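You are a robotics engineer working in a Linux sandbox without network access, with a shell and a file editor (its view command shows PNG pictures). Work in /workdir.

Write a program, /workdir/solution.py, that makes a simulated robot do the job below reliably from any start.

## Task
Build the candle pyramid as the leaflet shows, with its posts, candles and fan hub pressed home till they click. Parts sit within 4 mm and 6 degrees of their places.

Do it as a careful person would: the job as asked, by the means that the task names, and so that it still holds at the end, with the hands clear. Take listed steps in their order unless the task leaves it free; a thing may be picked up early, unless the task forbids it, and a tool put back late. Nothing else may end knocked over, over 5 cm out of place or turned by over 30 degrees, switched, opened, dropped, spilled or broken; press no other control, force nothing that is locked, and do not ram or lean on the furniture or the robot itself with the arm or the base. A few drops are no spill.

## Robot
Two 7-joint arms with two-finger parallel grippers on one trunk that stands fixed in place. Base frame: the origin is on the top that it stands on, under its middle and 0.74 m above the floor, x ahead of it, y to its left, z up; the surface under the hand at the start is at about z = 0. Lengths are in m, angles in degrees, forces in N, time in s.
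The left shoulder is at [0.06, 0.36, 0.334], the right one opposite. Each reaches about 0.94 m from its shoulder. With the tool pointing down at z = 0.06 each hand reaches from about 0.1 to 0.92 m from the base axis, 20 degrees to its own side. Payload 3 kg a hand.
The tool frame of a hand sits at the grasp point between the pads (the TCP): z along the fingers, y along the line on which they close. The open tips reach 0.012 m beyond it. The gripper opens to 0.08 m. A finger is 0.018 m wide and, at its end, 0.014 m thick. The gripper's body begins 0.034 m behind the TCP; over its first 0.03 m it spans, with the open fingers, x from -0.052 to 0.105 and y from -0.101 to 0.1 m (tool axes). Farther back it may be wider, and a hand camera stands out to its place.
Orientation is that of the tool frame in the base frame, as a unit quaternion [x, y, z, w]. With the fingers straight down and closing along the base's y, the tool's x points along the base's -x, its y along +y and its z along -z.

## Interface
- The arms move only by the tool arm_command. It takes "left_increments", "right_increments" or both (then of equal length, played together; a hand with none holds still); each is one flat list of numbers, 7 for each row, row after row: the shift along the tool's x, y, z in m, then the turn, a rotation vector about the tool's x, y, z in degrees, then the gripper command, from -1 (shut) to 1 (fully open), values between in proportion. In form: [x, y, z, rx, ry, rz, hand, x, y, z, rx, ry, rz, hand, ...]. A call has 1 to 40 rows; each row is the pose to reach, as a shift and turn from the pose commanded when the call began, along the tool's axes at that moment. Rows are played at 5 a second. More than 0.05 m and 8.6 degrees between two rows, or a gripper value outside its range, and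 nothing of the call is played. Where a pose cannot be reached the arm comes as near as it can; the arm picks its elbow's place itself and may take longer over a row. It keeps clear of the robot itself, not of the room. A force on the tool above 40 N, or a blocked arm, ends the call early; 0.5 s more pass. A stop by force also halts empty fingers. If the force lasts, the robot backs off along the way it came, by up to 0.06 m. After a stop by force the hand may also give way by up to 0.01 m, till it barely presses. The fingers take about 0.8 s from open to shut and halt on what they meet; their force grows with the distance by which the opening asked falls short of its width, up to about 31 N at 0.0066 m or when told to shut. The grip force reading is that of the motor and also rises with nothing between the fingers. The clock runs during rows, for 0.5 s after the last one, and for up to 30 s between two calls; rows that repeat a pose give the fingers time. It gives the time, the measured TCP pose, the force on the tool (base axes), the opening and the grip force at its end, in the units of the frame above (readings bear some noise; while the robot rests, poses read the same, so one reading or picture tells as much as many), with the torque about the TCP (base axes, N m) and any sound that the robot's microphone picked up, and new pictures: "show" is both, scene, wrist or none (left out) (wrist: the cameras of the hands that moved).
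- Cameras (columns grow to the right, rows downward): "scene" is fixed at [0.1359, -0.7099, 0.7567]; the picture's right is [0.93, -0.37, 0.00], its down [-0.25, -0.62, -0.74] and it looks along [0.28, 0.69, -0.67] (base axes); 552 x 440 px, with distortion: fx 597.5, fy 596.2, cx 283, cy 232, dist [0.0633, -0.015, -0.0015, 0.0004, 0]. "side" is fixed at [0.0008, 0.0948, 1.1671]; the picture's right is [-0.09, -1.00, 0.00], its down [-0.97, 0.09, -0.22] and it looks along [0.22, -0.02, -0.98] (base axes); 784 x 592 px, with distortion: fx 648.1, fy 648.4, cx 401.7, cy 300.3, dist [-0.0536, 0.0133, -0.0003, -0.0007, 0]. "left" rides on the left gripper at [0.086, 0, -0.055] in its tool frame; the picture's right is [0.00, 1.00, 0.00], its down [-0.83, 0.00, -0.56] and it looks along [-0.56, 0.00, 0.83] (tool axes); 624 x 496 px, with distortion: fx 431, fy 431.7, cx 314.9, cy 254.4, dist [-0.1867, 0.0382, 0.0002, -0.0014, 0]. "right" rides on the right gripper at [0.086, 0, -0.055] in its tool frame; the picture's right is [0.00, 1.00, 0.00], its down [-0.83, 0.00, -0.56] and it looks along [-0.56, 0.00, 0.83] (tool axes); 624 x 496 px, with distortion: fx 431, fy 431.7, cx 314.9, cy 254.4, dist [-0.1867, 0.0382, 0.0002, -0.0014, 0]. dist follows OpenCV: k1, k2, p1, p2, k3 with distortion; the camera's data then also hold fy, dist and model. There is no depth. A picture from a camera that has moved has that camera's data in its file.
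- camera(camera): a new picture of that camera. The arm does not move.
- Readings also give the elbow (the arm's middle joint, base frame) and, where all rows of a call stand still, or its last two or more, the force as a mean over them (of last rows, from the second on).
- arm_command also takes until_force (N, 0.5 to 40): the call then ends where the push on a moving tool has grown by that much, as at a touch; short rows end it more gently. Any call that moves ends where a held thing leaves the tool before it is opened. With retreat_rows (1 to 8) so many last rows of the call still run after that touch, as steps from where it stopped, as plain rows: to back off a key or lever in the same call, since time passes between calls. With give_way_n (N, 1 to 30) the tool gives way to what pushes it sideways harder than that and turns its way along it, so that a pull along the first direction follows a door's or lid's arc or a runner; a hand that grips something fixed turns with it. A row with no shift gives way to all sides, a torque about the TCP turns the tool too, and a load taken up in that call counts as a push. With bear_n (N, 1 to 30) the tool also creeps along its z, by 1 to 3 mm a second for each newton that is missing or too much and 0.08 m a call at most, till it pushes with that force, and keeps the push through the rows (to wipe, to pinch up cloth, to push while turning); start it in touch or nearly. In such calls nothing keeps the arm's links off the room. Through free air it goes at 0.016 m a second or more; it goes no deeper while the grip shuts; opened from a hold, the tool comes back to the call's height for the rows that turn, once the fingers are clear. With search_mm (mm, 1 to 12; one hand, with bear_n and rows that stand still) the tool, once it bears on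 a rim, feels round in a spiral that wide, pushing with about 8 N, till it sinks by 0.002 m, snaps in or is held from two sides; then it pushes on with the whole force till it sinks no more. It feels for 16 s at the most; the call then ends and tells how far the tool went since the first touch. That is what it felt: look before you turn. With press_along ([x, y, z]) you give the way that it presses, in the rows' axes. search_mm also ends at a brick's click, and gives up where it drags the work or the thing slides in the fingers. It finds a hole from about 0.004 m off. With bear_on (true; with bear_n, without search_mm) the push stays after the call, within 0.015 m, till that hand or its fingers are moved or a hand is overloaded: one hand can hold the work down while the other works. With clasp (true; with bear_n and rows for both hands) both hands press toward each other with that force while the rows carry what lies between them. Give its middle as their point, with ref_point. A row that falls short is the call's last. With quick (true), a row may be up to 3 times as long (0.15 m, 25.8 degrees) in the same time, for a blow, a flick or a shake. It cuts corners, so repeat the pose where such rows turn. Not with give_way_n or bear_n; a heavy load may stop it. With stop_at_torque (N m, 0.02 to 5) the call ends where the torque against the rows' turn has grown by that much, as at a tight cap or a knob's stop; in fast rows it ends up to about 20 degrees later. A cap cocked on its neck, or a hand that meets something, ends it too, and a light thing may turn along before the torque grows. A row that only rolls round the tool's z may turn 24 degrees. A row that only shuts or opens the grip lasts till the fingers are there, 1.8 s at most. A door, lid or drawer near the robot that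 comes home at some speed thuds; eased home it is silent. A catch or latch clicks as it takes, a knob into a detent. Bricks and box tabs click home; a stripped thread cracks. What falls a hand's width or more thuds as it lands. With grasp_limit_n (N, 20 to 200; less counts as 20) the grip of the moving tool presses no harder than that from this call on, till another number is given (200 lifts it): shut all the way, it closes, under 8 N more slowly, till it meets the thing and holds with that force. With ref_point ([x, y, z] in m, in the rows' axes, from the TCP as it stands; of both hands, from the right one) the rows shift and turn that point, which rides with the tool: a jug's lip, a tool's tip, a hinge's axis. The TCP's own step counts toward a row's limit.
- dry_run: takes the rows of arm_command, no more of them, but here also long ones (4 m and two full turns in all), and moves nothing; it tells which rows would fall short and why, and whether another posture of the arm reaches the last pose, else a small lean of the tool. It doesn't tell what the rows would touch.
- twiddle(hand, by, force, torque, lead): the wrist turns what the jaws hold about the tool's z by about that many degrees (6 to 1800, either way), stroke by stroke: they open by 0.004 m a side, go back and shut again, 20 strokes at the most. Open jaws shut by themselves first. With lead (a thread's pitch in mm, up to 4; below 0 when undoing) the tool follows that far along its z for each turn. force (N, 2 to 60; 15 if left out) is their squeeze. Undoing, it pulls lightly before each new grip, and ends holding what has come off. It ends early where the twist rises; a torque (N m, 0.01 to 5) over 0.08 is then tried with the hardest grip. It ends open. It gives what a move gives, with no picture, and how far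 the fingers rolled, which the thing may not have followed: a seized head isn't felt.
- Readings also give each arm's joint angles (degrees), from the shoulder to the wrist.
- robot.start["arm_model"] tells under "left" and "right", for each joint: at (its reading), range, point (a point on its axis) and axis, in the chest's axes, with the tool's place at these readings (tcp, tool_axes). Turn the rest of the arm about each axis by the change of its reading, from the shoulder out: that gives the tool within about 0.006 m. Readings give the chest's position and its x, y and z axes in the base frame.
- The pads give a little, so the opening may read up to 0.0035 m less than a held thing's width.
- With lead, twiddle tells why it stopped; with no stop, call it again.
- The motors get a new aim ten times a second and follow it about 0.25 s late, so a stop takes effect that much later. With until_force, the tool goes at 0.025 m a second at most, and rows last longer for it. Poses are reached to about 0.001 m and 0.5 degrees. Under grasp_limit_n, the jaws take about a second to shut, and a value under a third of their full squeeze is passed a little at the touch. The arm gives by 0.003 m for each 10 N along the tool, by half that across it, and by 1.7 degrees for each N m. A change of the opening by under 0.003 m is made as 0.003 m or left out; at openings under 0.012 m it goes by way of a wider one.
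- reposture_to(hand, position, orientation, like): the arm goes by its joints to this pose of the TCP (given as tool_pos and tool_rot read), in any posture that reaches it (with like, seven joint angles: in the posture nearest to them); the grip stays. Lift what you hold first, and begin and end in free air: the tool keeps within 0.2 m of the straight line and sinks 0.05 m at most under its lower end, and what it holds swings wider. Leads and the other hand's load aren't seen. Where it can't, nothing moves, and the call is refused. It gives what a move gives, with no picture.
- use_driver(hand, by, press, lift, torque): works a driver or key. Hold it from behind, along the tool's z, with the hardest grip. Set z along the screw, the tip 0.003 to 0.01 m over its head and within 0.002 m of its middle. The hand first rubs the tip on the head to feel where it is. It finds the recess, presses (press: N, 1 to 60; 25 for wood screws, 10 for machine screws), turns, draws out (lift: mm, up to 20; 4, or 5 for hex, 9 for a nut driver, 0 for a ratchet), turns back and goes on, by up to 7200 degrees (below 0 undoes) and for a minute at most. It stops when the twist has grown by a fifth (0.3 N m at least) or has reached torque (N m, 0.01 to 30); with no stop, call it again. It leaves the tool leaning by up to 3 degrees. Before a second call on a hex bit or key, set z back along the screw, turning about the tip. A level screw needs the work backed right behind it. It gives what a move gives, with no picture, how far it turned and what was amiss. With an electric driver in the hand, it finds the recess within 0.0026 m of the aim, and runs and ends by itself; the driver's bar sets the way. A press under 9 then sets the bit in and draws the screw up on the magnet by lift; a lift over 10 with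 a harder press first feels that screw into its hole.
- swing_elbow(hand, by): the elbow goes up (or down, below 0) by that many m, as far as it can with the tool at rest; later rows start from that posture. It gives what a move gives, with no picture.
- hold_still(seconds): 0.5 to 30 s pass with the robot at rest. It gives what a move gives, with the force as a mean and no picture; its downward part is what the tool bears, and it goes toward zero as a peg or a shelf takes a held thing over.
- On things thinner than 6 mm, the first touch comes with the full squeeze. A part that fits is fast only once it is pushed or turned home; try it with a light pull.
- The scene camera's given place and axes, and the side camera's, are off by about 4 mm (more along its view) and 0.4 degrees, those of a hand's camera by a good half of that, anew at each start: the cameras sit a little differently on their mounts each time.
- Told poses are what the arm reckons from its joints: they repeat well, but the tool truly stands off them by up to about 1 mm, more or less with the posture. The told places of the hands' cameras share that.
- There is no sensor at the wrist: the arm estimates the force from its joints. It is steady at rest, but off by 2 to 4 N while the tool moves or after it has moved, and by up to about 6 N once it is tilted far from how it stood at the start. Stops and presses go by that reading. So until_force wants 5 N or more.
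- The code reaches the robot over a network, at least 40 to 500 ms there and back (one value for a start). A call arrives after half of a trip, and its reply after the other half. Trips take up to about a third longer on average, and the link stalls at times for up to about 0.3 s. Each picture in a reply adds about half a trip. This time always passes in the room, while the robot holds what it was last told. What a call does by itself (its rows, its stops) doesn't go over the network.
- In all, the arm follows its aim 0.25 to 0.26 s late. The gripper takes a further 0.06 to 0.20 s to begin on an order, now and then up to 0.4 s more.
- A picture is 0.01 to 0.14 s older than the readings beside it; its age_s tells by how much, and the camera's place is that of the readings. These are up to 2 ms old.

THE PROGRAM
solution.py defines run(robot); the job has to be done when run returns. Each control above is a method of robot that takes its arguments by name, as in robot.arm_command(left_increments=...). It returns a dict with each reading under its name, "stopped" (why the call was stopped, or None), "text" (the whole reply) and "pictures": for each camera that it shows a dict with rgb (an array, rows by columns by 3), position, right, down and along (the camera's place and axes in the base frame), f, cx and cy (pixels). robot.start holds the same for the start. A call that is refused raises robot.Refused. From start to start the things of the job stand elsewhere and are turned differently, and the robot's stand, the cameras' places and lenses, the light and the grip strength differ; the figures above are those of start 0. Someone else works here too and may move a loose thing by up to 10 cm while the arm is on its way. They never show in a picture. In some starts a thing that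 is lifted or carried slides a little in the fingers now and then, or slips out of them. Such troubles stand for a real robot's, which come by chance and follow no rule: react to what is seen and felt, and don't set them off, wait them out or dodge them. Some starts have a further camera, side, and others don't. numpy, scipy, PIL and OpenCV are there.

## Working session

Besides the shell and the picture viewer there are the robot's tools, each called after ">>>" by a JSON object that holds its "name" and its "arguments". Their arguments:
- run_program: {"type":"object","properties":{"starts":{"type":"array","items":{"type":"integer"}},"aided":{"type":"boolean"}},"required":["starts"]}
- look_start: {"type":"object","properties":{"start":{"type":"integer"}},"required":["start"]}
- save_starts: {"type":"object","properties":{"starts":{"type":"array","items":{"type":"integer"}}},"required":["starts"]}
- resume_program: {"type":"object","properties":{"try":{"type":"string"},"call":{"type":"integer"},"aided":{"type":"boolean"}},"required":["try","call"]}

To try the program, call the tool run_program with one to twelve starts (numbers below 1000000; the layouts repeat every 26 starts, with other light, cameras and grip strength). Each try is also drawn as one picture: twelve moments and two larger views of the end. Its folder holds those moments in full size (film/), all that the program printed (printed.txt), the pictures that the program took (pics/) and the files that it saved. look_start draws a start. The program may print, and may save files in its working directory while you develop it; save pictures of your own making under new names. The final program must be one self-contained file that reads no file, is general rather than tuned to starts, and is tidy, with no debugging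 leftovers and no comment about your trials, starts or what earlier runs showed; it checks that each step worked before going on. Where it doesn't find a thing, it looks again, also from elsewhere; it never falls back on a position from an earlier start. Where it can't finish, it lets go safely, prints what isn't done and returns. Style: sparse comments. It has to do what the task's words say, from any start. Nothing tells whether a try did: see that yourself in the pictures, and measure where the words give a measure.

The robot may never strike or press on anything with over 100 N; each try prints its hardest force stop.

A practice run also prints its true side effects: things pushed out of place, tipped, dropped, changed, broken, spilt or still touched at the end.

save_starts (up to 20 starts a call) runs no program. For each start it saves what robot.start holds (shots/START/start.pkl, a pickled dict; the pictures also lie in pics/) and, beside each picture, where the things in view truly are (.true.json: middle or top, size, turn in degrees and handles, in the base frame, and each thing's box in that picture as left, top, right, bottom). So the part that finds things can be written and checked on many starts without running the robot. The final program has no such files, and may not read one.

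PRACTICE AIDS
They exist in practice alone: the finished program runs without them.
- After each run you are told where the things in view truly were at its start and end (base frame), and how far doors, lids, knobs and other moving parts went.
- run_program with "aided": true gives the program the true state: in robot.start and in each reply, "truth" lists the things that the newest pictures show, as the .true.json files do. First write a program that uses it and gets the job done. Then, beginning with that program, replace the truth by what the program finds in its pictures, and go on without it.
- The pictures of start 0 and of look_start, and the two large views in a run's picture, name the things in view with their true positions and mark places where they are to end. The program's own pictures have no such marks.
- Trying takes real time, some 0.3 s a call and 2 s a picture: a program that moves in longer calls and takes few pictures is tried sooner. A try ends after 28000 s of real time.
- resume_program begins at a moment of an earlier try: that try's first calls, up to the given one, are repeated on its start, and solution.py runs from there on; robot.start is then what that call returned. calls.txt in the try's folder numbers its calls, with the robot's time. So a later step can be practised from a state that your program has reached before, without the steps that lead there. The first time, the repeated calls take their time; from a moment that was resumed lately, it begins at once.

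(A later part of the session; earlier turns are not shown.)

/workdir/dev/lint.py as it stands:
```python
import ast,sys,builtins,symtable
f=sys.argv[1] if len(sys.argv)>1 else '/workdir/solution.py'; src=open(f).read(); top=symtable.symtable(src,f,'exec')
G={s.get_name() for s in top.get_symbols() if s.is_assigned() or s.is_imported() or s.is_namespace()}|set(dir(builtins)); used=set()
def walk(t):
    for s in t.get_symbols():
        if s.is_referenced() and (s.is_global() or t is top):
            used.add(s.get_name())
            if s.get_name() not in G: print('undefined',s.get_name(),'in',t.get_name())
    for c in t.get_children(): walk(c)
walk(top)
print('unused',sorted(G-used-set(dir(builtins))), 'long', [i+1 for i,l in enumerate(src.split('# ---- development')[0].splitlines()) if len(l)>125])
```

>>> {"name": "run_program", "arguments": {"starts": [350,349,338,341,355,361]}}

```text
start 350: the program ran to its end; ended at 1519 s after 522 calls; force stops 0; side effects: none; picture: runs/038_start350/film.png
truly, at the start (base frame, m): pyramid base middle [0.29, 0.489, 0.011], turned 92.0 degrees; tree turntable middle [0.331, 0.688, 0.104], turned -73.0 degrees; three-armed bridge middle [0.584, 0.927, 0.011], turned -6.0 degrees; fan vane middle [0.214, 0.191, 0.008], turned -69.0 degrees; fan vane middle [0.49, 0.255, 0.009], turned 96.0 degrees; fan vane middle [0.55, 0.234, 0.008], turned 84.0 degrees; fan vane middle [0.288, 0.123, 0.008], turned -94.0 degrees; fan vane middle [0.363, 0.176, 0.03], turned -88.0 degrees; fan vane middle [0.521, 0.118, 0.008], turned -39.0 degrees; turned post middle [0.254, 0.743, 0.085], turned -93.0 degrees; turned post middle [0.251, 0.693, 0.085], turned -93.0 degrees; turned post middle [0.248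, 0.643, 0.085], turned -93.0 degrees; candle middle [0.204, 0.746, 0.049], turned -93.0 degrees; candle middle [0.201, 0.696, 0.049], turned -93.0 degrees; candle middle [0.198, 0.646, 0.049], turned -93.0 degrees; fan hub middle [0.284, 0.326, 0.027], turned -107.0 degrees
truly, at the end (base frame, m): pyramid base middle [0.292, 0.49, 0.011], turned 93.0 degrees; tree turntable middle [0.292, 0.49, 0.104], turned -73.0 degrees; three-armed bridge middle [0.277, 0.489, 0.158], turned 93.0 degrees; fan vane middle [0.242, 0.534, 0.211], turned 138.0 degrees; fan vane middle [0.228, 0.469, 0.211], turned -162.0 degrees; fan vane middle [0.279, 0.424, 0.211], turned -102.0 degrees; fan vane middle [0.356, 0.511, 0.211], turned 18.0 degrees; fan vane middle [0.306, 0.555, 0.211], turned 78.0 degrees; fan vane middle [0.342, 0.445, 0.211], turned -42.0 degrees; turned post middle [0.324, 0.439, 0.085], turned -147.0 degrees; turned post middle [0.319, 0.543, 0.085], turned -88.0 degrees; turned post middle [0.232, 0.487, 0.085], turned 81.0 degrees; candle middle [0.373, 0.494, 0.049], turned -163.0 degrees; candle middle [0.247, 0.559, 0.049], turned -58.0 degrees; candle middle [0.254, 0.417, 0.049], turned 147.0 degrees; fan hub middle [0.292, 0.49, 0.217], turned -42.0 degrees
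Setback: the bridge is not where it was.
Setback: the vane slid in the fingers.
Setback: the vane slid in the fingers.
The pyramid is built.

start 349: the program ran to its end; ended at 1344 s after 547 calls; force stops 0; side effects: none; picture: runs/038_start349/film.png
truly, at the start (base frame, m): pyramid base middle [0.392, 0.012, 0.011], turned -2.0 degrees; tree turntable middle [0.438, 0.221, 0.104], turned -77.0 degrees; three-armed bridge middle [0.257, 0.411, 0.011], turned 24.0 degrees; fan vane middle [0.387, -0.174, 0.008], turned -20.0 degrees; fan vane middle [0.168, -0.04, 0.008], turned 161.0 degrees; fan vane middle [0.507, -0.177, 0.008], turned 47.0 degrees; fan vane middle [0.272, -0.412, 0.008], turned -179.0 degrees; fan vane middle [0.432, -0.374, 0.03], turned -76.0 degrees; fan vane middle [0.557, -0.355, 0.008], turned -51.0 degrees; turned post middle [0.365, 0.281, 0.085], turned -97.0 degrees; turned post middle [0.359, 0.231, 0.085], turned -97.0 degrees; turned post middle [0.353, 0.181, 0.085], turned -97.0 degrees; candle middle [0.316, 0.287, 0.049], turned -97.0 degrees; candle middle [0.309, 0.237, 0.049], turned -97.0 degrees; candle middle [0.303, 0.188, 0.049], turned -97.0 degrees; fan hub middle [0.172, -0.251, 0.027], turned -159.0 degrees
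truly, at the end (base frame, m): pyramid base middle [0.39, 0.013, 0.011], turned -2.0 degrees; tree turntable middle [0.391, 0.013, 0.104], turned -31.0 degrees; three-armed bridge middle [0.378, 0.006, 0.158], turned 118.0 degrees; fan vane middle [0.333, 0.047, 0.211], turned 149.0 degrees; fan vane middle [0.45, 0.045, 0.211], turned 29.0 degrees; fan vane middle [0.332, -0.021, 0.211], turned -151.0 degrees; fan vane middle [0.39, -0.055, 0.21], turned -91.0 degrees; fan vane middle [0.392, 0.079, 0.211], turned 89.0 degrees; fan vane middle [0.449, -0.022, 0.21], turned -31.0 degrees; turned post middle [0.441, -0.018, 0.085], turned 18.0 degrees; turned post middle [0.337, -0.015, 0.085], turned -63.0 degrees; turned post middle [0.392, 0.073, 0.085], turned 178.0 degrees; candle middle [0.321, 0.057, 0.049], turned 42.0 degrees; candle middle [0.463, 0.052, 0.049], turned -2.0 degrees; candle middle [0.387, -0.068, 0.049], turned -123.0 degrees; fan hub middle [0.391, 0.012, 0.217], turned -91.0 degrees
Setback: the bridge slid in the fingers.
Setback: the bridge slid in the fingers.
Setback: the hub is not where it was.
Setback: the vane slid in the fingers.
The pyramid is built.

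start 338: the program ran to its end; ended at 1205 s after 492 calls; force stops 0; side effects: none; picture: runs/038_start338/film.png
truly, at the start (base frame, m): pyramid base middle [0.377, 0.103, 0.011], turned -88.0 degrees; tree turntable middle [0.13, 0.09, 0.1], turned -61.0 degrees; three-armed bridge middle [0.418, 0.522, 0.011], turned 29.0 degrees; fan vane middle [0.165, -0.053, 0.008], turned 82.0 degrees; fan vane middle [0.358, -0.075, 0.008], turned -129.0 degrees; fan vane middle [0.478, -0.222, 0.008], turned 15.0 degrees; fan vane middle [0.228, -0.268, 0.008], turned 174.0 degrees; fan vane middle [0.549, -0.072, 0.008], turned -23.0 degrees; fan vane middle [0.473, -0.31, 0.008], turned 36.0 degrees; turned post middle [0.341, 0.376, 0.085], turned -87.0 degrees; turned post middle [0.344, 0.326, 0.085], turned -87.0 degrees; turned post middle [0.347, 0.276, 0.085], turned -87.0 degrees; candle middle [0.291, 0.373, 0.049], turned -87.0 degrees; candle middle [0.294, 0.323, 0.049], turned -87.0 degrees; candle middle [0.297, 0.273, 0.049], turned -87.0 degrees; fan hub middle [0.254, -0.081, 0.027], turned -69.0 degrees
truly, at the end (base frame, m): pyramid base middle [0.377, 0.103, 0.011], turned -88.0 degrees; tree turntable middle [0.377, 0.103, 0.104], turned -126.0 degrees; three-armed bridge middle [0.392, 0.104, 0.158], turned -88.0 degrees; fan vane middle [0.416, 0.157, 0.211], turned 54.0 degrees; fan vane middle [0.405, 0.042, 0.211], turned -66.0 degrees; fan vane middle [0.338, 0.048, 0.211], turned -126.0 degrees; fan vane middle [0.35, 0.164, 0.211], turned 114.0 degrees; fan vane middle [0.31, 0.11, 0.211], turned 174.0 degrees; fan vane middle [0.444, 0.096, 0.211], turned -6.0 degrees; turned post middle [0.349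, 0.05, 0.085], turned -119.0 degrees; turned post middle [0.437, 0.105, 0.085], turned -179.0 degrees; turned post middle [0.346, 0.154, 0.085], turned -88.0 degrees; candle middle [0.295, 0.101, 0.049], turned 91.0 degrees; candle middle [0.42, 0.033, 0.049], turned -74.0 degrees; candle middle [0.416, 0.175, 0.049], turned 92.0 degrees; fan hub middle [0.377, 0.103, 0.217], turned -66.0 degrees
Setback: the vane was laid down, since it could not be fitted as it was held.
Setback: the vane slid in the fingers.
The pyramid is built.

start 341: the program ran to its end; ended at 1327 s after 502 calls; force stops 0; side effects: none; picture: runs/038_start341/film.png
truly, at the start (base frame, m): pyramid base middle [0.401, 0.013, 0.011], turned -97.0 degrees; tree turntable middle [0.212, 0.268, 0.1], turned 86.0 degrees; three-armed bridge middle [0.425, 0.48, 0.011], turned -111.0 degrees; fan vane middle [0.309, -0.2, 0.008], turned -158.0 degrees; fan vane middle [0.542, -0.191, 0.008], turned -115.0 degrees; fan vane middle [0.188, -0.181, 0.008], turned 117.0 degrees; fan vane middle [0.339, -0.361, 0.008], turned 59.0 degrees; fan vane middle [0.236, -0.335, 0.008], turned -112.0 degrees; fan vane middle [0.487, -0.331, 0.008], turned -155.0 degrees; turned post middle [0.389, 0.307, 0.085], turned -95.0 degrees; turned post middle [0.385, 0.257, 0.085], turned -95.0 degrees; turned post middle [0.381, 0.207, 0.085], turned -95.0 degrees; candle middle [0.34, 0.311, 0.049], turned -95.0 degrees; candle middle [0.335, 0.262, 0.049], turned -95.0 degrees; candle middle [0.331, 0.212, 0.049], turned -95.0 degrees; fan hub middle [0.152, 0.038, 0.027], turned 145.0 degrees
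truly, at the end (base frame, m): pyramid base middle [0.4, 0.014, 0.011], turned -97.0 degrees; tree turntable middle [0.4, 0.014, 0.104], turned 113.0 degrees; three-armed bridge middle [0.415, 0.012, 0.158], turned -97.0 degrees; fan vane middle [0.376, 0.077, 0.211], turned 111.0 degrees; fan vane middle [0.425, -0.048, 0.211], turned -69.0 degrees; fan vane middle [0.442, 0.067, 0.211], turned 51.0 degrees; fan vane middle [0.467, 0.004, 0.211], turned -9.0 degrees; fan vane middle [0.358, -0.038, 0.211], turned -129.0 degrees; fan vane middle [0.334, 0.025, 0.211], turned 171.0 degrees; turned post middle [0.377, 0.069, 0.085], turned -68.0 degrees; turned post middle [0.364, -0.034, 0.085], turned -157.0 degrees; turned post middle [0.46, 0.006, 0.085], turned 23.0 degrees; candle middle [0.45, 0.079, 0.049], turned 7.0 degrees; candle middle [0.432, -0.062, 0.049], turned -37.0 degrees; candle middle [0.319, 0.024, 0.049], turned 172.0 degrees; fan hub middle [0.4, 0.014, 0.217], turned -69.0 degrees
The pyramid is built.

start 355: the program ran to its end; ended at 1314 s after 527 calls; force stops 0; side effects: none; picture: runs/038_start355/film.png
truly, at the start (base frame, m): pyramid base middle [0.356, 0.007, 0.011], turned -89.0 degrees; tree turntable middle [0.346, 0.214, 0.104], turned -91.0 degrees; three-armed bridge middle [0.555, 0.393, 0.011], turned 9.0 degrees; fan vane middle [0.307, -0.219, 0.008], turned 28.0 degrees; fan vane middle [0.393, -0.169, 0.008], turned 83.0 degrees; fan vane middle [0.548, -0.245, 0.008], turned 125.0 degrees; fan vane middle [0.296, -0.349, 0.008], turned 131.0 degrees; fan vane middle [0.208, -0.24, 0.008], turned -97.0 degrees; fan vane middle [0.51, -0.393, 0.008], turned -97.0 degrees; turned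 post middle [0.289, 0.29, 0.085], turned -111.0 degrees; turned post middle [0.271, 0.243, 0.085], turned -111.0 degrees; turned post middle [0.253, 0.196, 0.085], turned -111.0 degrees; candle middle [0.243, 0.308, 0.049], turned -111.0 degrees; candle middle [0.224, 0.261, 0.049], turned -111.0 degrees; candle middle [0.206, 0.214, 0.049], turned -111.0 degrees; fan hub middle [0.125, 0.005, 0.027], turned 151.0 degrees
truly, at the end (base frame, m): pyramid base middle [0.357, 0.009, 0.011], turned -89.0 degrees; tree turntable middle [0.356, 0.009, 0.104], turned -155.0 degrees; three-armed bridge middle [0.371, 0.009, 0.158], turned -89.0 degrees; fan vane middle [0.296, -0.022, 0.211], turned -153.0 degrees; fan vane middle [0.36, 0.076, 0.211], turned 87.0 degrees; fan vane middle [0.352, -0.059, 0.211], turned -93.0 degrees; fan vane middle [0.3, 0.046, 0.211], turned 147.0 degrees; fan vane middle [0.416, 0.039, 0.211], turned 27.0 degrees; fan vane middle [0.412, -0.028, 0.211], turned -33.0 degrees; turned post middle [0.326, 0.06, 0.085], turned -149.0 degrees; turned post middle [0.328, -0.043, 0.085], turned 121.0 degrees; turned post middle [0.417, 0.01, 0.085], turned 151.0 degrees; candle middle [0.399, -0.061, 0.049], turned -119.0 degrees; candle middle [0.396, 0.081, 0.049], turned 31.0 degrees; candle middle [0.275, 0.008, 0.049], turned 91.0 degrees; fan hub middle [0.356, 0.009, 0.217], turned 27.0 degrees
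Setback: the vane is not where it was.
The pyramid is built.

start 361: the program ran to its end; ended at 1785 s after 804 calls; force stops 0; side effects: none; picture: runs/038_start361/film.png
truly, at the start (base frame, m): pyramid base middle [0.381, -0.004, 0.011], turned -92.0 degrees; tree turntable middle [0.396, 0.258, 0.104], turned -70.0 degrees; three-armed bridge middle [0.454, 0.442, 0.011], turned 31.0 degrees; fan vane middle [0.144, -0.166, 0.008], turned 178.0 degrees; fan vane middle [0.373, -0.164, 0.008], turned -20.0 degrees; fan vane middle [0.52, -0.172, 0.008], turned 78.0 degrees; fan vane middle [0.261, -0.374, 0.02], turned 52.0 degrees; fan vane middle [0.177, -0.257, 0.008], turned -96.0 degrees; fan vane middle [0.451, -0.417, 0.008], turned 72.0 degrees; turned post middle [0.316, 0.307, 0.085], turned -90.0 degrees; turned post middle [0.316, 0.257, 0.085], turned -90.0 degrees; turned post middle [0.317, 0.207, 0.085], turned -90.0 degrees; candle middle [0.266, 0.307, 0.049], turned -90.0 degrees; candle middle [0.266, 0.257, 0.049], turned -90.0 degrees; candle middle [0.267, 0.207, 0.049], turned -90.0 degrees; fan hub middle [0.156, 0.102, 0.027], turned 93.0 degrees
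truly, at the end (base frame, m): pyramid base middle [0.381, -0.004, 0.011], turned -92.0 degrees; tree turntable middle [0.381, -0.004, 0.104], turned -34.0 degrees; three-armed bridge middle [0.373, -0.017, 0.158], turned 148.0 degrees; fan vane middle [0.437, -0.043, 0.211], turned -34.0 degrees; fan vane middle [0.321, -0.034, 0.211], turned -154.0 degrees; fan vane middle [0.377, -0.072, 0.211], turned -94.0 degrees; fan vane middle [0.442, 0.026, 0.211], turned 26.0 degrees; fan vane middle [0.385, 0.063, 0.211], turned 86.0 degrees; fan vane middle [0.325, 0.033, 0.211], turned 146.0 degrees; turned post middle [0.353, 0.049, 0.085], turned 3.0 degrees; turned post middle [0.35, -0.055, 0.085], turned -122.0 degrees; turned post middle [0.441, -0.005, 0.085], turned -121.0 degrees; candle middle [0.424, 0.066, 0.049], turned 28.0 degrees; candle middle [0.42, -0.076, 0.049], turned -78.0 degrees; candle middle [0.299, -0.001, 0.049], turned -151.0 degrees; fan hub middle [0.381, -0.004, 0.217], turned 86.0 degrees
Setback: the bridge slid in the fingers.
Setback: the bridge slipped out of the fingers.
Setback: the vane did not go in.
Setback: the vane did not go in.
Setback: the vane slid in the fingers.
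Setback: the vane did not go in.
The pyramid is built.
```

```bash
cd /workdir && md5sum solution.py; ls runs/038_start361 | head; for s in 350 349 338 341 355 361; do echo $s clicks: $(grep -ci click runs/038_start$s/calls.txt); done; head -3 runs/038_start361/calls.txt
```

```text
cc34f17a07342b5c5df1954e3e3be51d  solution.py
calls.txt
film
film.png
pics
printed.txt
solution.py
350 clicks: 0
349 clicks: 0
338 clicks: 0
341 clicks: 0
355 clicks: 0
361 clicks: 0
1 1.5 s arm_command
2 3.0 s arm_command
3 5.5 s reposture_to
```

View /workdir/runs/038_start350/film.png

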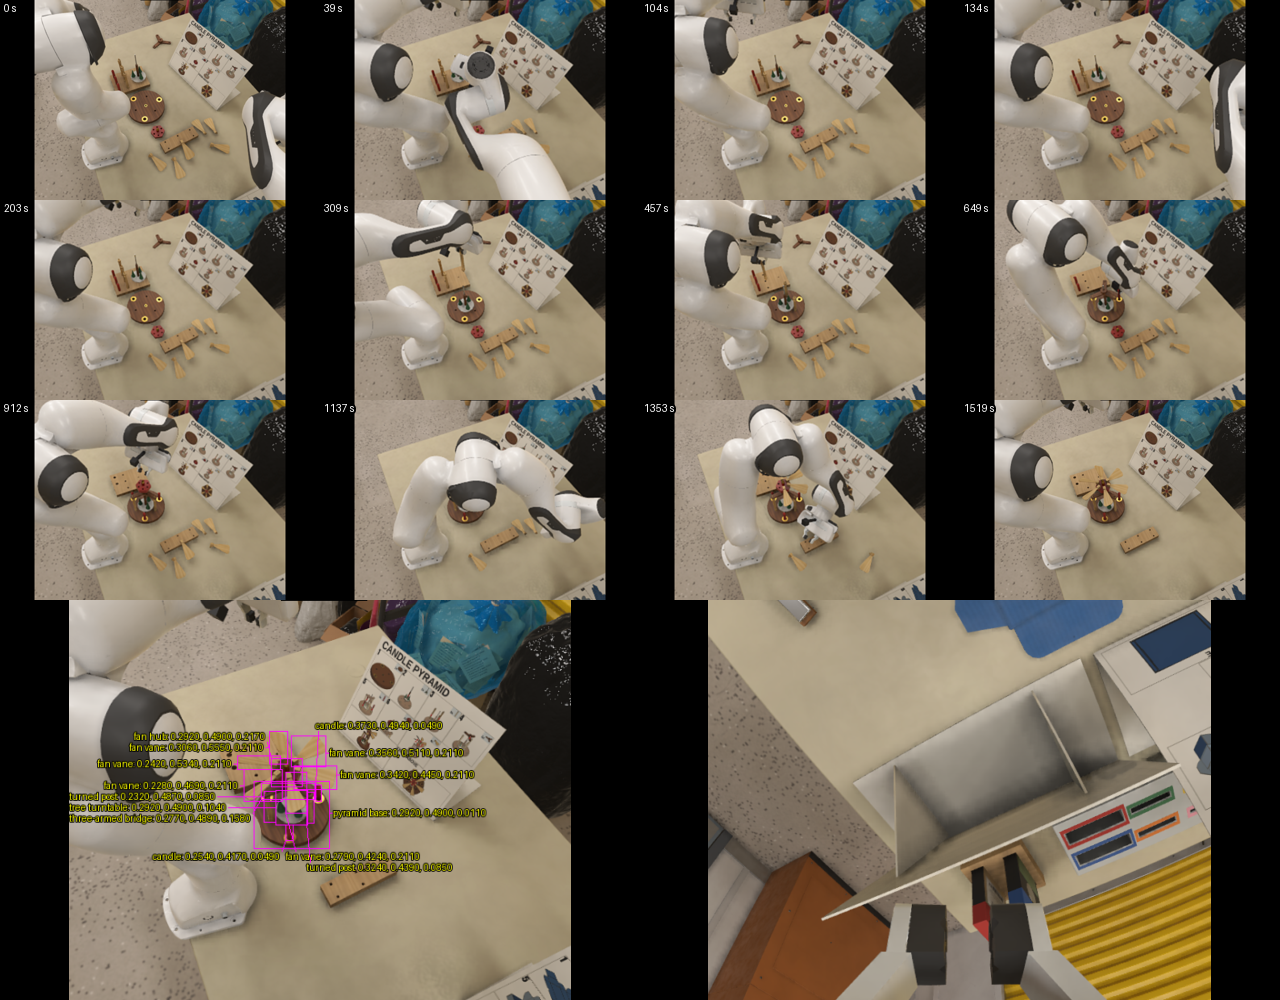

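View /workdir/runs/038_start361/film.png

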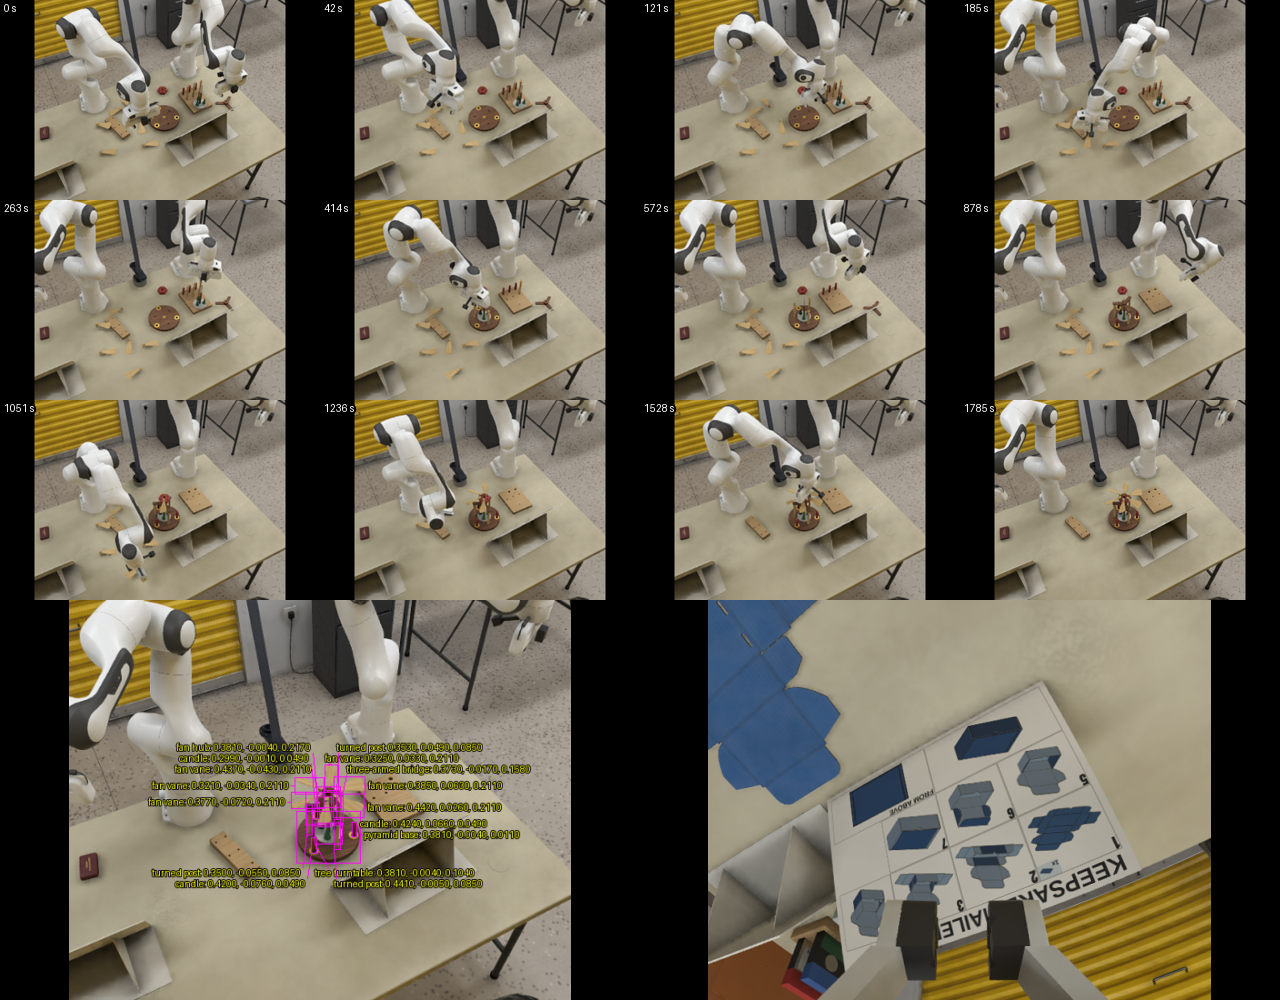

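>>> {"name": "run_program", "arguments": {"starts": [340,344,346,352,357,363]}}

```text
start 340: the program ran to its end; ended at 1184 s after 437 calls; force stops 0; side effects: none; picture: runs/039_start340/film.png
truly, at the start (base frame, m): pyramid base middle [0.387, -0.002, 0.011], turned -90.0 degrees; tree turntable middle [0.463, 0.256, 0.09], turned -92.0 degrees; three-armed bridge middle [0.359, 0.375, 0.011], turned 3.0 degrees; fan vane middle [0.168, -0.061, 0.008], turned -147.0 degrees; fan vane middle [0.385, -0.213, 0.03], turned 90.0 degrees; fan vane middle [0.455, -0.213, 0.03], turned 90.0 degrees; fan vane middle [0.54, -0.247, 0.008], turned 106.0 degrees; fan vane middle [0.345, -0.365, 0.008], turned 68.0 degrees; fan vane middle [0.465, -0.34, 0.02], turned 79.0 degrees; turned post middle [0.281, 0.244, 0.085], turned -89.0 degrees; turned post middle [0.282, 0.194, 0.085], turned -89.0 degrees; turned post middle [0.283, 0.144, 0.085], turned -89.0 degrees; candle middle [0.231, 0.243, 0.049], turned -89.0 degrees; candle middle [0.232, 0.193, 0.049], turned -89.0 degrees; candle middle [0.233, 0.143, 0.049], turned -89.0 degrees; fan hub middle [0.22, -0.186, 0.027], turned -129.0 degrees
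truly, at the end (base frame, m): pyramid base middle [0.385, -0.005, 0.011], turned -91.0 degrees; tree turntable middle [0.385, -0.005, 0.104], turned -64.0 degrees; three-armed bridge middle [0.379, 0.008, 0.158], turned 29.0 degrees; fan vane middle [0.446, 0.024, 0.211], turned 26.0 degrees; fan vane middle [0.33, 0.031, 0.211], turned 146.0 degrees; fan vane middle [0.39, 0.061, 0.211], turned 86.0 degrees; fan vane middle [0.441, -0.043, 0.21], turned -34.0 degrees; fan vane middle [0.325, -0.036, 0.211], turned -154.0 degrees; fan vane middle [0.381, -0.073, 0.211], turned -94.0 degrees; turned post middle [0.445, -0.006, 0.085], turned 119.0 degrees; turned post middle [0.356, 0.048, 0.085], turned -121.0 degrees; turned post middle [0.355, -0.056, 0.085], turned -1.0 degrees; candle middle [0.427, 0.066, 0.049], turned 29.0 degrees; candle middle [0.303, -0.004, 0.049], turned 149.0 degrees; candle middle [0.425, -0.076, 0.049], turned -30.0 degrees; fan hub middle [0.386, -0.006, 0.217], turned 26.0 degrees
The pyramid is built.

start 344: the program ran to its end; ended at 1206 s after 536 calls; force stops 0; side effects: none; picture: runs/039_start344/film.png
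truly, at the start (base frame, m): pyramid base middle [0.448, 0.057, 0.011], turned 86.0 degrees; tree turntable middle [0.737, -0.049, 0.1], turned -127.0 degrees; three-armed bridge middle [0.382, -0.422, 0.011], turned -117.0 degrees; fan vane middle [0.463, 0.288, 0.03], turned -81.0 degrees; fan vane middle [0.643, 0.398, 0.008], turned -54.0 degrees; fan vane middle [0.325, 0.265, 0.03], turned -81.0 degrees; fan vane middle [0.638, 0.186, 0.008], turned 170.0 degrees; fan vane middle [0.478, 0.459, 0.008], turned -11.0 degrees; fan vane middle [0.253, 0.387, 0.008], turned 151.0 degrees; turned post middle [0.474, -0.255, 0.085], turned 95.0 degrees; turned post middle [0.47, -0.205, 0.085], turned 95.0 degrees; turned post middle [0.466, -0.155, 0.085], turned 95.0 degrees; candle middle [0.524, -0.251, 0.049], turned 95.0 degrees; candle middle [0.52, -0.201, 0.049], turned 95.0 degrees; candle middle [0.516, -0.151, 0.049], turned 95.0 degrees; fan hub middle [0.631, 0.085, 0.027], turned 136.0 degrees
truly, at the end (base frame, m): pyramid base middle [0.448, 0.057, 0.011], turned 87.0 degrees; tree turntable middle [0.448, 0.056, 0.104], turned -64.0 degrees; three-armed bridge middle [0.454, 0.044, 0.158], turned -153.0 degrees; fan vane middle [0.449, 0.124, 0.211], turned 88.0 degrees; fan vane middle [0.39, 0.092, 0.211], turned 148.0 degrees; fan vane middle [0.445, -0.011, 0.211], turned -92.0 degrees; fan vane middle [0.507, 0.088, 0.211], turned 28.0 degrees; fan vane middle [0.388, 0.025, 0.211], turned -152.0 degrees; fan vane middle [0.504, 0.021, 0.211], turned -32.0 degrees; turned post middle [0.481, 0.107, 0.085], turned -154.0 degrees; turned post middle [0.475, 0.003, 0.085], turned 147.0 degrees; turned post middle [0.388, 0.06, 0.085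], turned 115.0 degrees; candle middle [0.403, -0.012, 0.049], turned 102.0 degrees; candle middle [0.53, 0.052, 0.049], turned 177.0 degrees; candle middle [0.411, 0.13, 0.049], turned 116.0 degrees; fan hub middle [0.447, 0.056, 0.217], turned 148.0 degrees
Setback: the vane slid in the fingers.
Setback: the vane did not go in.
The pyramid is built.

start 346: the program ran to its end; ended at 1211 s after 513 calls; force stops 0; side effects: none; picture: runs/039_start346/film.png
truly, at the start (base frame, m): pyramid base middle [0.364, 0.036, 0.011], turned -6.0 degrees; tree turntable middle [0.454, 0.251, 0.104], turned -66.0 degrees; three-armed bridge middle [0.353, 0.464, 0.011], turned -28.0 degrees; fan vane middle [0.315, -0.213, 0.03], turned 90.0 degrees; fan vane middle [0.385, -0.213, 0.03], turned 90.0 degrees; fan vane middle [0.158, -0.126, 0.008], turned 87.0 degrees; fan vane middle [0.31, -0.364, 0.008], turned -146.0 degrees; fan vane middle [0.477, -0.19, 0.008], turned -165.0 degrees; fan vane middle [0.41, -0.404, 0.008], turned 90.0 degrees; turned post middle [0.37, 0.295, 0.085], turned -86.0 degrees; turned post middle [0.374, 0.245, 0.085], turned -86.0 degrees; turned post middle [0.378, 0.195, 0.085], turned -86.0 degrees; candle middle [0.321, 0.291, 0.049], turned -86.0 degrees; candle middle [0.324, 0.241, 0.049], turned -86.0 degrees; candle middle [0.328, 0.191, 0.049], turned -86.0 degrees; fan hub middle [0.239, -0.167, 0.027], turned -84.0 degrees
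truly, at the end (base frame, m): pyramid base middle [0.365, 0.037, 0.011], turned -7.0 degrees; tree turntable middle [0.364, 0.037, 0.104], turned 118.0 degrees; three-armed bridge middle [0.367, 0.052, 0.158], turned -7.0 degrees; fan vane middle [0.307, 0.073, 0.211], turned 148.0 degrees; fan vane middle [0.367, 0.104, 0.211], turned 88.0 degrees; fan vane middle [0.424, 0.069, 0.211], turned 28.0 degrees; fan vane middle [0.305, 0.005, 0.211], turned -152.0 degrees; fan vane middle [0.422, 0.002, 0.211], turned -32.0 degrees; fan vane middle [0.363, -0.03, 0.211], turned -92.0 degrees; turned post middle [0.413, 0.0, 0.085], turned -39.0 degrees; turned post middle [0.309, 0.013, 0.085], turned -154.0 degrees; turned post middle [0.372, 0.096, 0.085], turned 53.0 degrees; candle middle [0.44, 0.069, 0.049], turned 23.0 degrees; candle middle [0.355, -0.045, 0.049], turned -66.0 degrees; candle middle [0.299, 0.086, 0.049], turned -67.0 degrees; fan hub middle [0.364, 0.037, 0.217], turned 28.0 degrees
Setback: the bridge slid in the fingers.
Setback: the vane slipped out of the fingers.
The pyramid is built.

start 352: the program ran to its end; ended at 1062 s after 479 calls; force stops 0; side effects: none; picture: runs/039_start352/film.png
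truly, at the start (base frame, m): pyramid base middle [0.349, 0.015, 0.011], turned -90.0 degrees; tree turntable middle [0.156, 0.199, 0.1], turned -117.0 degrees; three-armed bridge middle [0.358, 0.465, 0.011], turned 80.0 degrees; fan vane middle [0.242, -0.32, 0.008], turned -97.0 degrees; fan vane middle [0.402, -0.169, 0.008], turned 63.0 degrees; fan vane middle [0.527, -0.4, 0.008], turned -111.0 degrees; fan vane middle [0.543, -0.212, 0.008], turned 69.0 degrees; fan vane middle [0.373, -0.341, 0.03], turned -95.0 degrees; fan vane middle [0.442, -0.347, 0.03], turned -95.0 degrees; turned post middle [0.355, 0.268, 0.085], turned -83.0 degrees; turned post middle [0.361, 0.218, 0.085], turned -83.0 degrees; turned post middle [0.368, 0.169, 0.085], turned -83.0 degrees; candle middle [0.305, 0.261, 0.049], turned -83.0 degrees; candle middle [0.312, 0.212, 0.049], turned -83.0 degrees; candle middle [0.318, 0.162, 0.049], turned -83.0 degrees; fan hub middle [0.177, -0.155, 0.027], turned 157.0 degrees
truly, at the end (base frame, m): pyramid base middle [0.349, 0.014, 0.011], turned -89.0 degrees; tree turntable middle [0.349, 0.014, 0.104], turned -176.0 degrees; three-armed bridge middle [0.342, 0.027, 0.158], turned 31.0 degrees; fan vane middle [0.351, -0.053, 0.211], turned -88.0 degrees; fan vane middle [0.289, 0.046, 0.211], turned 152.0 degrees; fan vane middle [0.408, -0.017, 0.211], turned -28.0 degrees; fan vane middle [0.346, 0.082, 0.211], turned 92.0 degrees; fan vane middle [0.406, 0.05, 0.211], turned 32.0 degrees; fan vane middle [0.292, -0.021, 0.211], turned -148.0 degrees; turned post middle [0.409, 0.015, 0.085], turned -118.0 degrees; turned post middle [0.321, -0.038, 0.085], turned 1.0 degrees; turned post middle [0.318, 0.066, 0.085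], turned 91.0 degrees; candle middle [0.392, -0.056, 0.049], turned -29.0 degrees; candle middle [0.267, 0.013, 0.049], turned 151.0 degrees; candle middle [0.389, 0.086, 0.049], turned 31.0 degrees; fan hub middle [0.349, 0.014, 0.217], turned 152.0 degrees
Setback: the vane slid in the fingers.
Setback: the vane slid in the fingers.
The pyramid is built.

start 357: the program ran to its end; ended at 1366 s after 619 calls; force stops 0; side effects: none; picture: runs/039_start357/film.png
truly, at the start (base frame, m): pyramid base middle [0.319, -0.003, 0.011], turned 4.0 degrees; tree turntable middle [0.287, 0.205, 0.104], turned -69.0 degrees; three-armed bridge middle [0.255, 0.399, 0.011], turned 11.0 degrees; fan vane middle [0.116, -0.009, 0.008], turned 52.0 degrees; fan vane middle [0.505, -0.263, 0.008], turned 6.0 degrees; fan vane middle [0.432, -0.199, 0.008], turned -5.0 degrees; fan vane middle [0.302, -0.447, 0.008], turned -66.0 degrees; fan vane middle [0.485, -0.412, 0.008], turned 90.0 degrees; fan vane middle [0.192, -0.429, 0.008], turned -26.0 degrees; turned post middle [0.206, 0.254, 0.085], turned -89.0 degrees; turned post middle [0.207, 0.204, 0.085], turned -89.0 degrees; turned post middle [0.208, 0.154, 0.085], turned -89.0 degrees; candle middle [0.156, 0.253, 0.049], turned -89.0 degrees; candle middle [0.157, 0.203, 0.049], turned -89.0 degrees; candle middle [0.158, 0.153, 0.049], turned -89.0 degrees; fan hub middle [0.145, -0.183, 0.027], turned 35.0 degrees
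truly, at the end (base frame, m): pyramid base middle [0.317, -0.003, 0.011], turned 4.0 degrees; tree turntable middle [0.317, -0.003, 0.104], turned -116.0 degrees; three-armed bridge middle [0.304, -0.011, 0.158], turned 124.0 degrees; fan vane middle [0.287, -0.064, 0.211], turned -115.0 degrees; fan vane middle [0.383, 0.002, 0.211], turned 5.0 degrees; fan vane middle [0.345, 0.058, 0.211], turned 65.0 degrees; fan vane middle [0.249, -0.009, 0.21], turned -175.0 degrees; fan vane middle [0.354, -0.059, 0.211], turned -55.0 degrees; fan vane middle [0.278, 0.052, 0.211], turned 125.0 degrees; turned post middle [0.312, 0.057, 0.085], turned 5.0 degrees; turned post middle [0.371, -0.029, 0.085], turned 90.0 degrees; turned post middle [0.268, -0.037, 0.085], turned -27.0 degrees; candle middle [0.385, 0.043, 0.049], turned -11.0 degrees; candle middle [0.324, -0.085, 0.049], turned -100.0 degrees; candle middle [0.243, 0.032, 0.049], turned 139.0 degrees; fan hub middle [0.316, -0.003, 0.217], turned 65.0 degrees
Setback: the vane was laid down, since it could not be fitted as it was held.
Setback: the vane slid in the fingers.
Setback: the vane slid in the fingers.
Setback: the vane slid in the fingers.
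Setback: the vane was laid down, since it could not be fitted as it was held.
The pyramid is built.

start 363: the program ran to its end; ended at 1138 s after 459 calls; force stops 0; side effects: none; picture: runs/039_start363/film.png
truly, at the start (base frame, m): pyramid base middle [0.516, 0.068, 0.011], turned 87.0 degrees; tree turntable middle [0.471, -0.153, 0.104], turned 102.0 degrees; three-armed bridge middle [0.417, -0.376, 0.011], turned 111.0 degrees; fan vane middle [0.661, 0.317, 0.008], turned -7.0 degrees; fan vane middle [0.365, 0.466, 0.008], turned 169.0 degrees; fan vane middle [0.314, 0.341, 0.008], turned -57.0 degrees; fan vane middle [0.699, 0.055, 0.008], turned -78.0 degrees; fan vane middle [0.414, 0.287, 0.03], turned 93.0 degrees; fan vane middle [0.549, 0.482, 0.008], turned 123.0 degrees; turned post middle [0.544, -0.213, 0.085], turned 82.0 degrees; turned post middle [0.551, -0.164, 0.085], turned 82.0 degrees; turned post middle [0.557, -0.114, 0.085], turned 82.0 degrees; candle middle [0.594, -0.22, 0.049], turned 82.0 degrees; candle middle [0.6, -0.17, 0.049], turned 82.0 degrees; candle middle [0.607, -0.121, 0.049], turned 82.0 degrees; fan hub middle [0.792, 0.127, 0.027], turned -86.0 degrees
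truly, at the end (base frame, m): pyramid base middle [0.516, 0.069, 0.011], turned 88.0 degrees; tree turntable middle [0.516, 0.069, 0.104], turned -152.0 degrees; three-armed bridge middle [0.523, 0.056, 0.158], turned -152.0 degrees; fan vane middle [0.573, 0.032, 0.211], turned -33.0 degrees; fan vane middle [0.46, 0.105, 0.211], turned 147.0 degrees; fan vane middle [0.513, 0.002, 0.211], turned -93.0 degrees; fan vane middle [0.52, 0.136, 0.211], turned 87.0 degrees; fan vane middle [0.456, 0.038, 0.211], turned -153.0 degrees; fan vane middle [0.576, 0.1, 0.211], turned 27.0 degrees; turned post middle [0.548, 0.119, 0.085], turned 87.0 degrees; turned post middle [0.544, 0.016, 0.085], turned -33.0 degrees; turned post middle [0.456, 0.071, 0.085], turned -92.0 degrees; candle middle [0.598, 0.065, 0.049], turned -151.0 degrees; candle middle [0.472, 0.0, 0.049], turned 88.0 degrees; candle middle [0.478, 0.141, 0.049], turned 87.0 degrees; fan hub middle [0.516, 0.069, 0.217], turned -33.0 degrees
The pyramid is built.
```

```bash
cd /workdir && md5sum solution.py runs/038_start350/solution.py runs/039_start363/solution.py && python dev/lint.py && grep -nE "open\(|pickle|imread|np\.load|truth|savez|imwrite" solution.py; grep -n "#" solution.py | grep -v -- '-----' 
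python - <<'E'
import numpy as np, glob
from PIL import Image, ImageDraw
# base(x,y,yaw), turntable, bridge(x,y,yaw), 6 vanes(x,y,yaw), 3 posts, 3 candles, hub(x,y,yaw); mm
D={350:"292 490 93 292 490 277 489 93 242 534 138 228 469 -162 279 424 -102 356 511 18 306 555 78 342 445 -42 324 439 319 543 232 487 373 494 247 559 254 417 292 490 -42",
349:"390 13 -2 391 13 378 6 118 333 47 149 450 45 29 332 -21 -151 390 -55 -91 392 79 89 449 -22 -31 441 -18 337 -15 392 73 321 57 463 52 387 -68 391 12 -91",
338:"377 103 -88 377 103 392 104 -88 416 157 54 405 42 -66 338 48 -126 350 164 114 310 110 174 444 96 -6 349 50 437 105 346 154 295 101 420 33 416 175 377 103 -66",
341:"400 14 -97 400 14 415 12 -97 376 77 111 425 -48 -69 442 67 51 467 4 -9 358 -38 -129 334 25 171 377 69 364 -34 460 6 450 79 432 -62 319 24 400 14 -69",
355:"357 9 -89 356 9 371 9 -89 296 -22 -153 360 76 87 352 -59 -93 300 46 147 416 39 27 412 -28 -33 326 60 328 -43 417 10 399 -61 396 81 275 8 356 9 27",
361:"381 -4 -92 381 -4 373 -17 148 437 -43 -34 321 -34 -154 377 -72 -94 442 26 26 385 63 86 325 33 146 353 49 350 -55 441 -5 424 66 420 -76 299 -1 381 -4 86",
340:"385 -5 -91 385 -5 379 8 29 446 24 26 330 31 146 390 61 86 441 -43 -34 325 -36 -154 381 -73 -94 445 -6 356 48 355 -56 427 66 303 -4 425 -76 386 -6 26",
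344:"448 57 87 448 56 454 44 -153 449 124 88 390 92 148 445 -11 -92 507 88 28 388 25 -152 504 21 -32 481 107 475 3 388 60 403 -12 530 52 411 130 447 56 148",
346:"365 37 -7 364 37 367 52 -7 307 73 148 367 104 88 424 69 28 305 5 -152 422 2 -32 363 -30 -92 413 0 309 13 372 96 440 69 355 -45 299 86 364 37 28",
352:"349 14 -89 349 14 342 27 31 351 -53 -88 289 46 152 408 -17 -28 346 82 92 406 50 32 292 -21 -148 409 15 321 -38 318 66 392 -56 267 13 389 86 349 14 152",
357:"317 -3 4 317 -3 304 -11 124 287 -64 -115 383 2 5 345 58 65 249 -9 -175 354 -59 -55 278 52 125 312 57 371 -29 268 -37 385 43 324 -85 243 32 316 -3 65",
363:"516 69 88 516 69 523 56 -152 573 32 -33 460 105 147 513 2 -93 520 136 87 456 38 -153 576 100 27 548 119 544 16 456 71 598 65 472 0 478 141 516 69 -33"}
e=lambda a:np.exp(1j*np.radians(a))
for s,t in D.items():
    v=np.array(t.split(),float); c=lambda i:v[i]+1j*v[i+1]; b=c(0); h=c(38); k=np.arange(6)
    err=[abs(c(3)-b),abs(h-b),abs(c(5)-b-14.8*e(v[7]+90))]
    err+=[abs(c(i)-b-60*e(v[2]+90+120*k)).min() for i in (26,28,30)]+[abs(c(i)-b-82*e(v[2]+30+120*k)).min() for i in (32,34,36)]
    err+=[abs(c(i)-h-67*e(v[40]+60*k)).min() for i in range(8,26,3)]
    ang=[abs((v[7]-v[2]+60)%120-60)]+[abs((v[i+2]-v[40]+30)%60-30) for i in range(8,26,3)]
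    print(s,'worst %.1f mm %.0f deg'%(max(err),max(ang)),'distinct vane slots',len({round((v[i+2]-v[40])/60)%6 for i in range(8,26,3)}))
sheet=Image.new('RGB',(4*400,3*320))
for n,s in enumerate(D):
    f=sorted(glob.glob(f'runs/03[89]_start{s}/film/*'))
    f=[x for x in f if 'scene' in x] or f
    im=Image.open(f[-1]).convert('RGB').resize((400,320)); ImageDraw.Draw(im).text((4,4),f'{s} {f[-1].split("/")[-1]}',fill='red'); sheet.paste(im,(n%4*400,n//4*320))
sheet.save('v/final_ends.png')
E
```

```text
cc34f17a07342b5c5df1954e3e3be51d  solution.py
cc34f17a07342b5c5df1954e3e3be51d  runs/038_start350/solution.py
cc34f17a07342b5c5df1954e3e3be51d  runs/039_start363/solution.py
unused ['run'] long []
211:# log(red / green) and log(green / blue) of each material less those of the table, and their spreads
300:# the hand as the robot keeps it clear of itself, in balls (x, y, z, radius), and the room that it leaves round them
303:# points of the hand, and how far the robot keeps each from the middle of either arm's column
525:    evidence: float = 0.0  # grows with the length of the outline that is found
588:# the ways in which each thing can lie on the table, with the turn after which it looks the same again
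599:# turns after which a thing looks nearly the same
735:        self.limits[3, 0], self.limits[5, 1] = np.radians([14, 138])  # neither stretched out nor folded on the forearm
813:TALLEST = 0.28  # the height that the arms keep over whatever has not been seen or made out
823:    searches: int = 0  # how often in a row it has been looked for in vain
824:    tried: list = field(default_factory=list)  # tool poses in which it has been taken or put
936:SWEEP = np.array([0.6, 0.6, 0.5, 0.5, 0.3, 0.3, 0.15])  # how far a radian of each joint moves the hand
1304:    slack: float = 8  # how far short of the spot they may stay
1312:    other_pad: Pad  # by which it is held out to the other hand
1315:    period: int  # the turn after which it fits its place again
1316:    depth: float  # how many millimetres it goes in
1320:# in the leaflet's order
1335:REACH = 0.81  # from the shoulder to the last joint
1336:DETOUR = 3.0  # the cost of taking a part a second time
1337:CHANCY = 4.5  # the cost of a grasp that may well push a lying vane away
1458:            beneath = min(tool[2, 3] - lowest + abs(tool[2, 1]) * width, 0.015)  # where a pushed part may escape
1829:    if thing.kind == "turntable":  # it leans in its bearing until the bridge sets it upright
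2070:PATIENCE = 50  # steps in a row without a part fitted, after which the job is given up
350 worst 1.0 mm 0 deg distinct vane slots 6
349 worst 1.4 mm 0 deg distinct vane slots 6
338 worst 0.9 mm 0 deg distinct vane slots 6
341 worst 1.1 mm 0 deg distinct vane slots 6
355 worst 1.2 mm 0 deg distinct vane slots 6
361 worst 1.6 mm 0 deg distinct vane slots 6
340 worst 1.4 mm 0 deg distinct vane slots 6
344 worst 1.4 mm 0 deg distinct vane slots 6
346 worst 1.3 mm 0 deg distinct vane slots 6
352 worst 1.2 mm 0 deg distinct vane slots 6
357 worst 1.3 mm 0 deg distinct vane slots 6
363 worst 1.1 mm 0 deg distinct vane slots 6
```

View /workdir/v/final_ends.png

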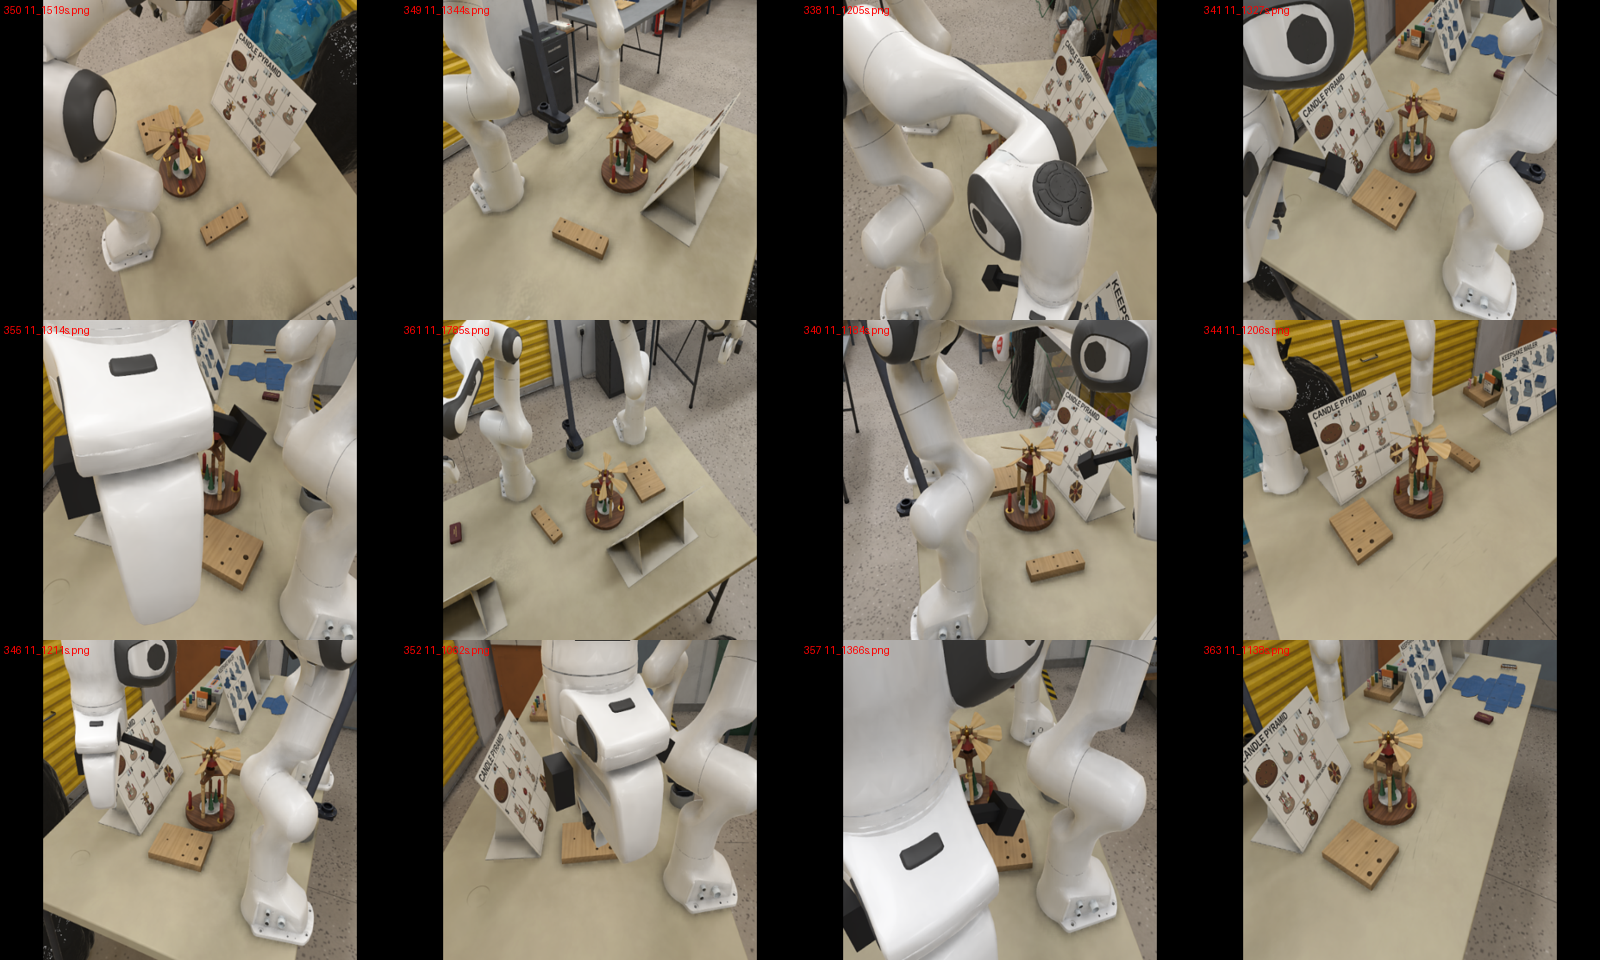

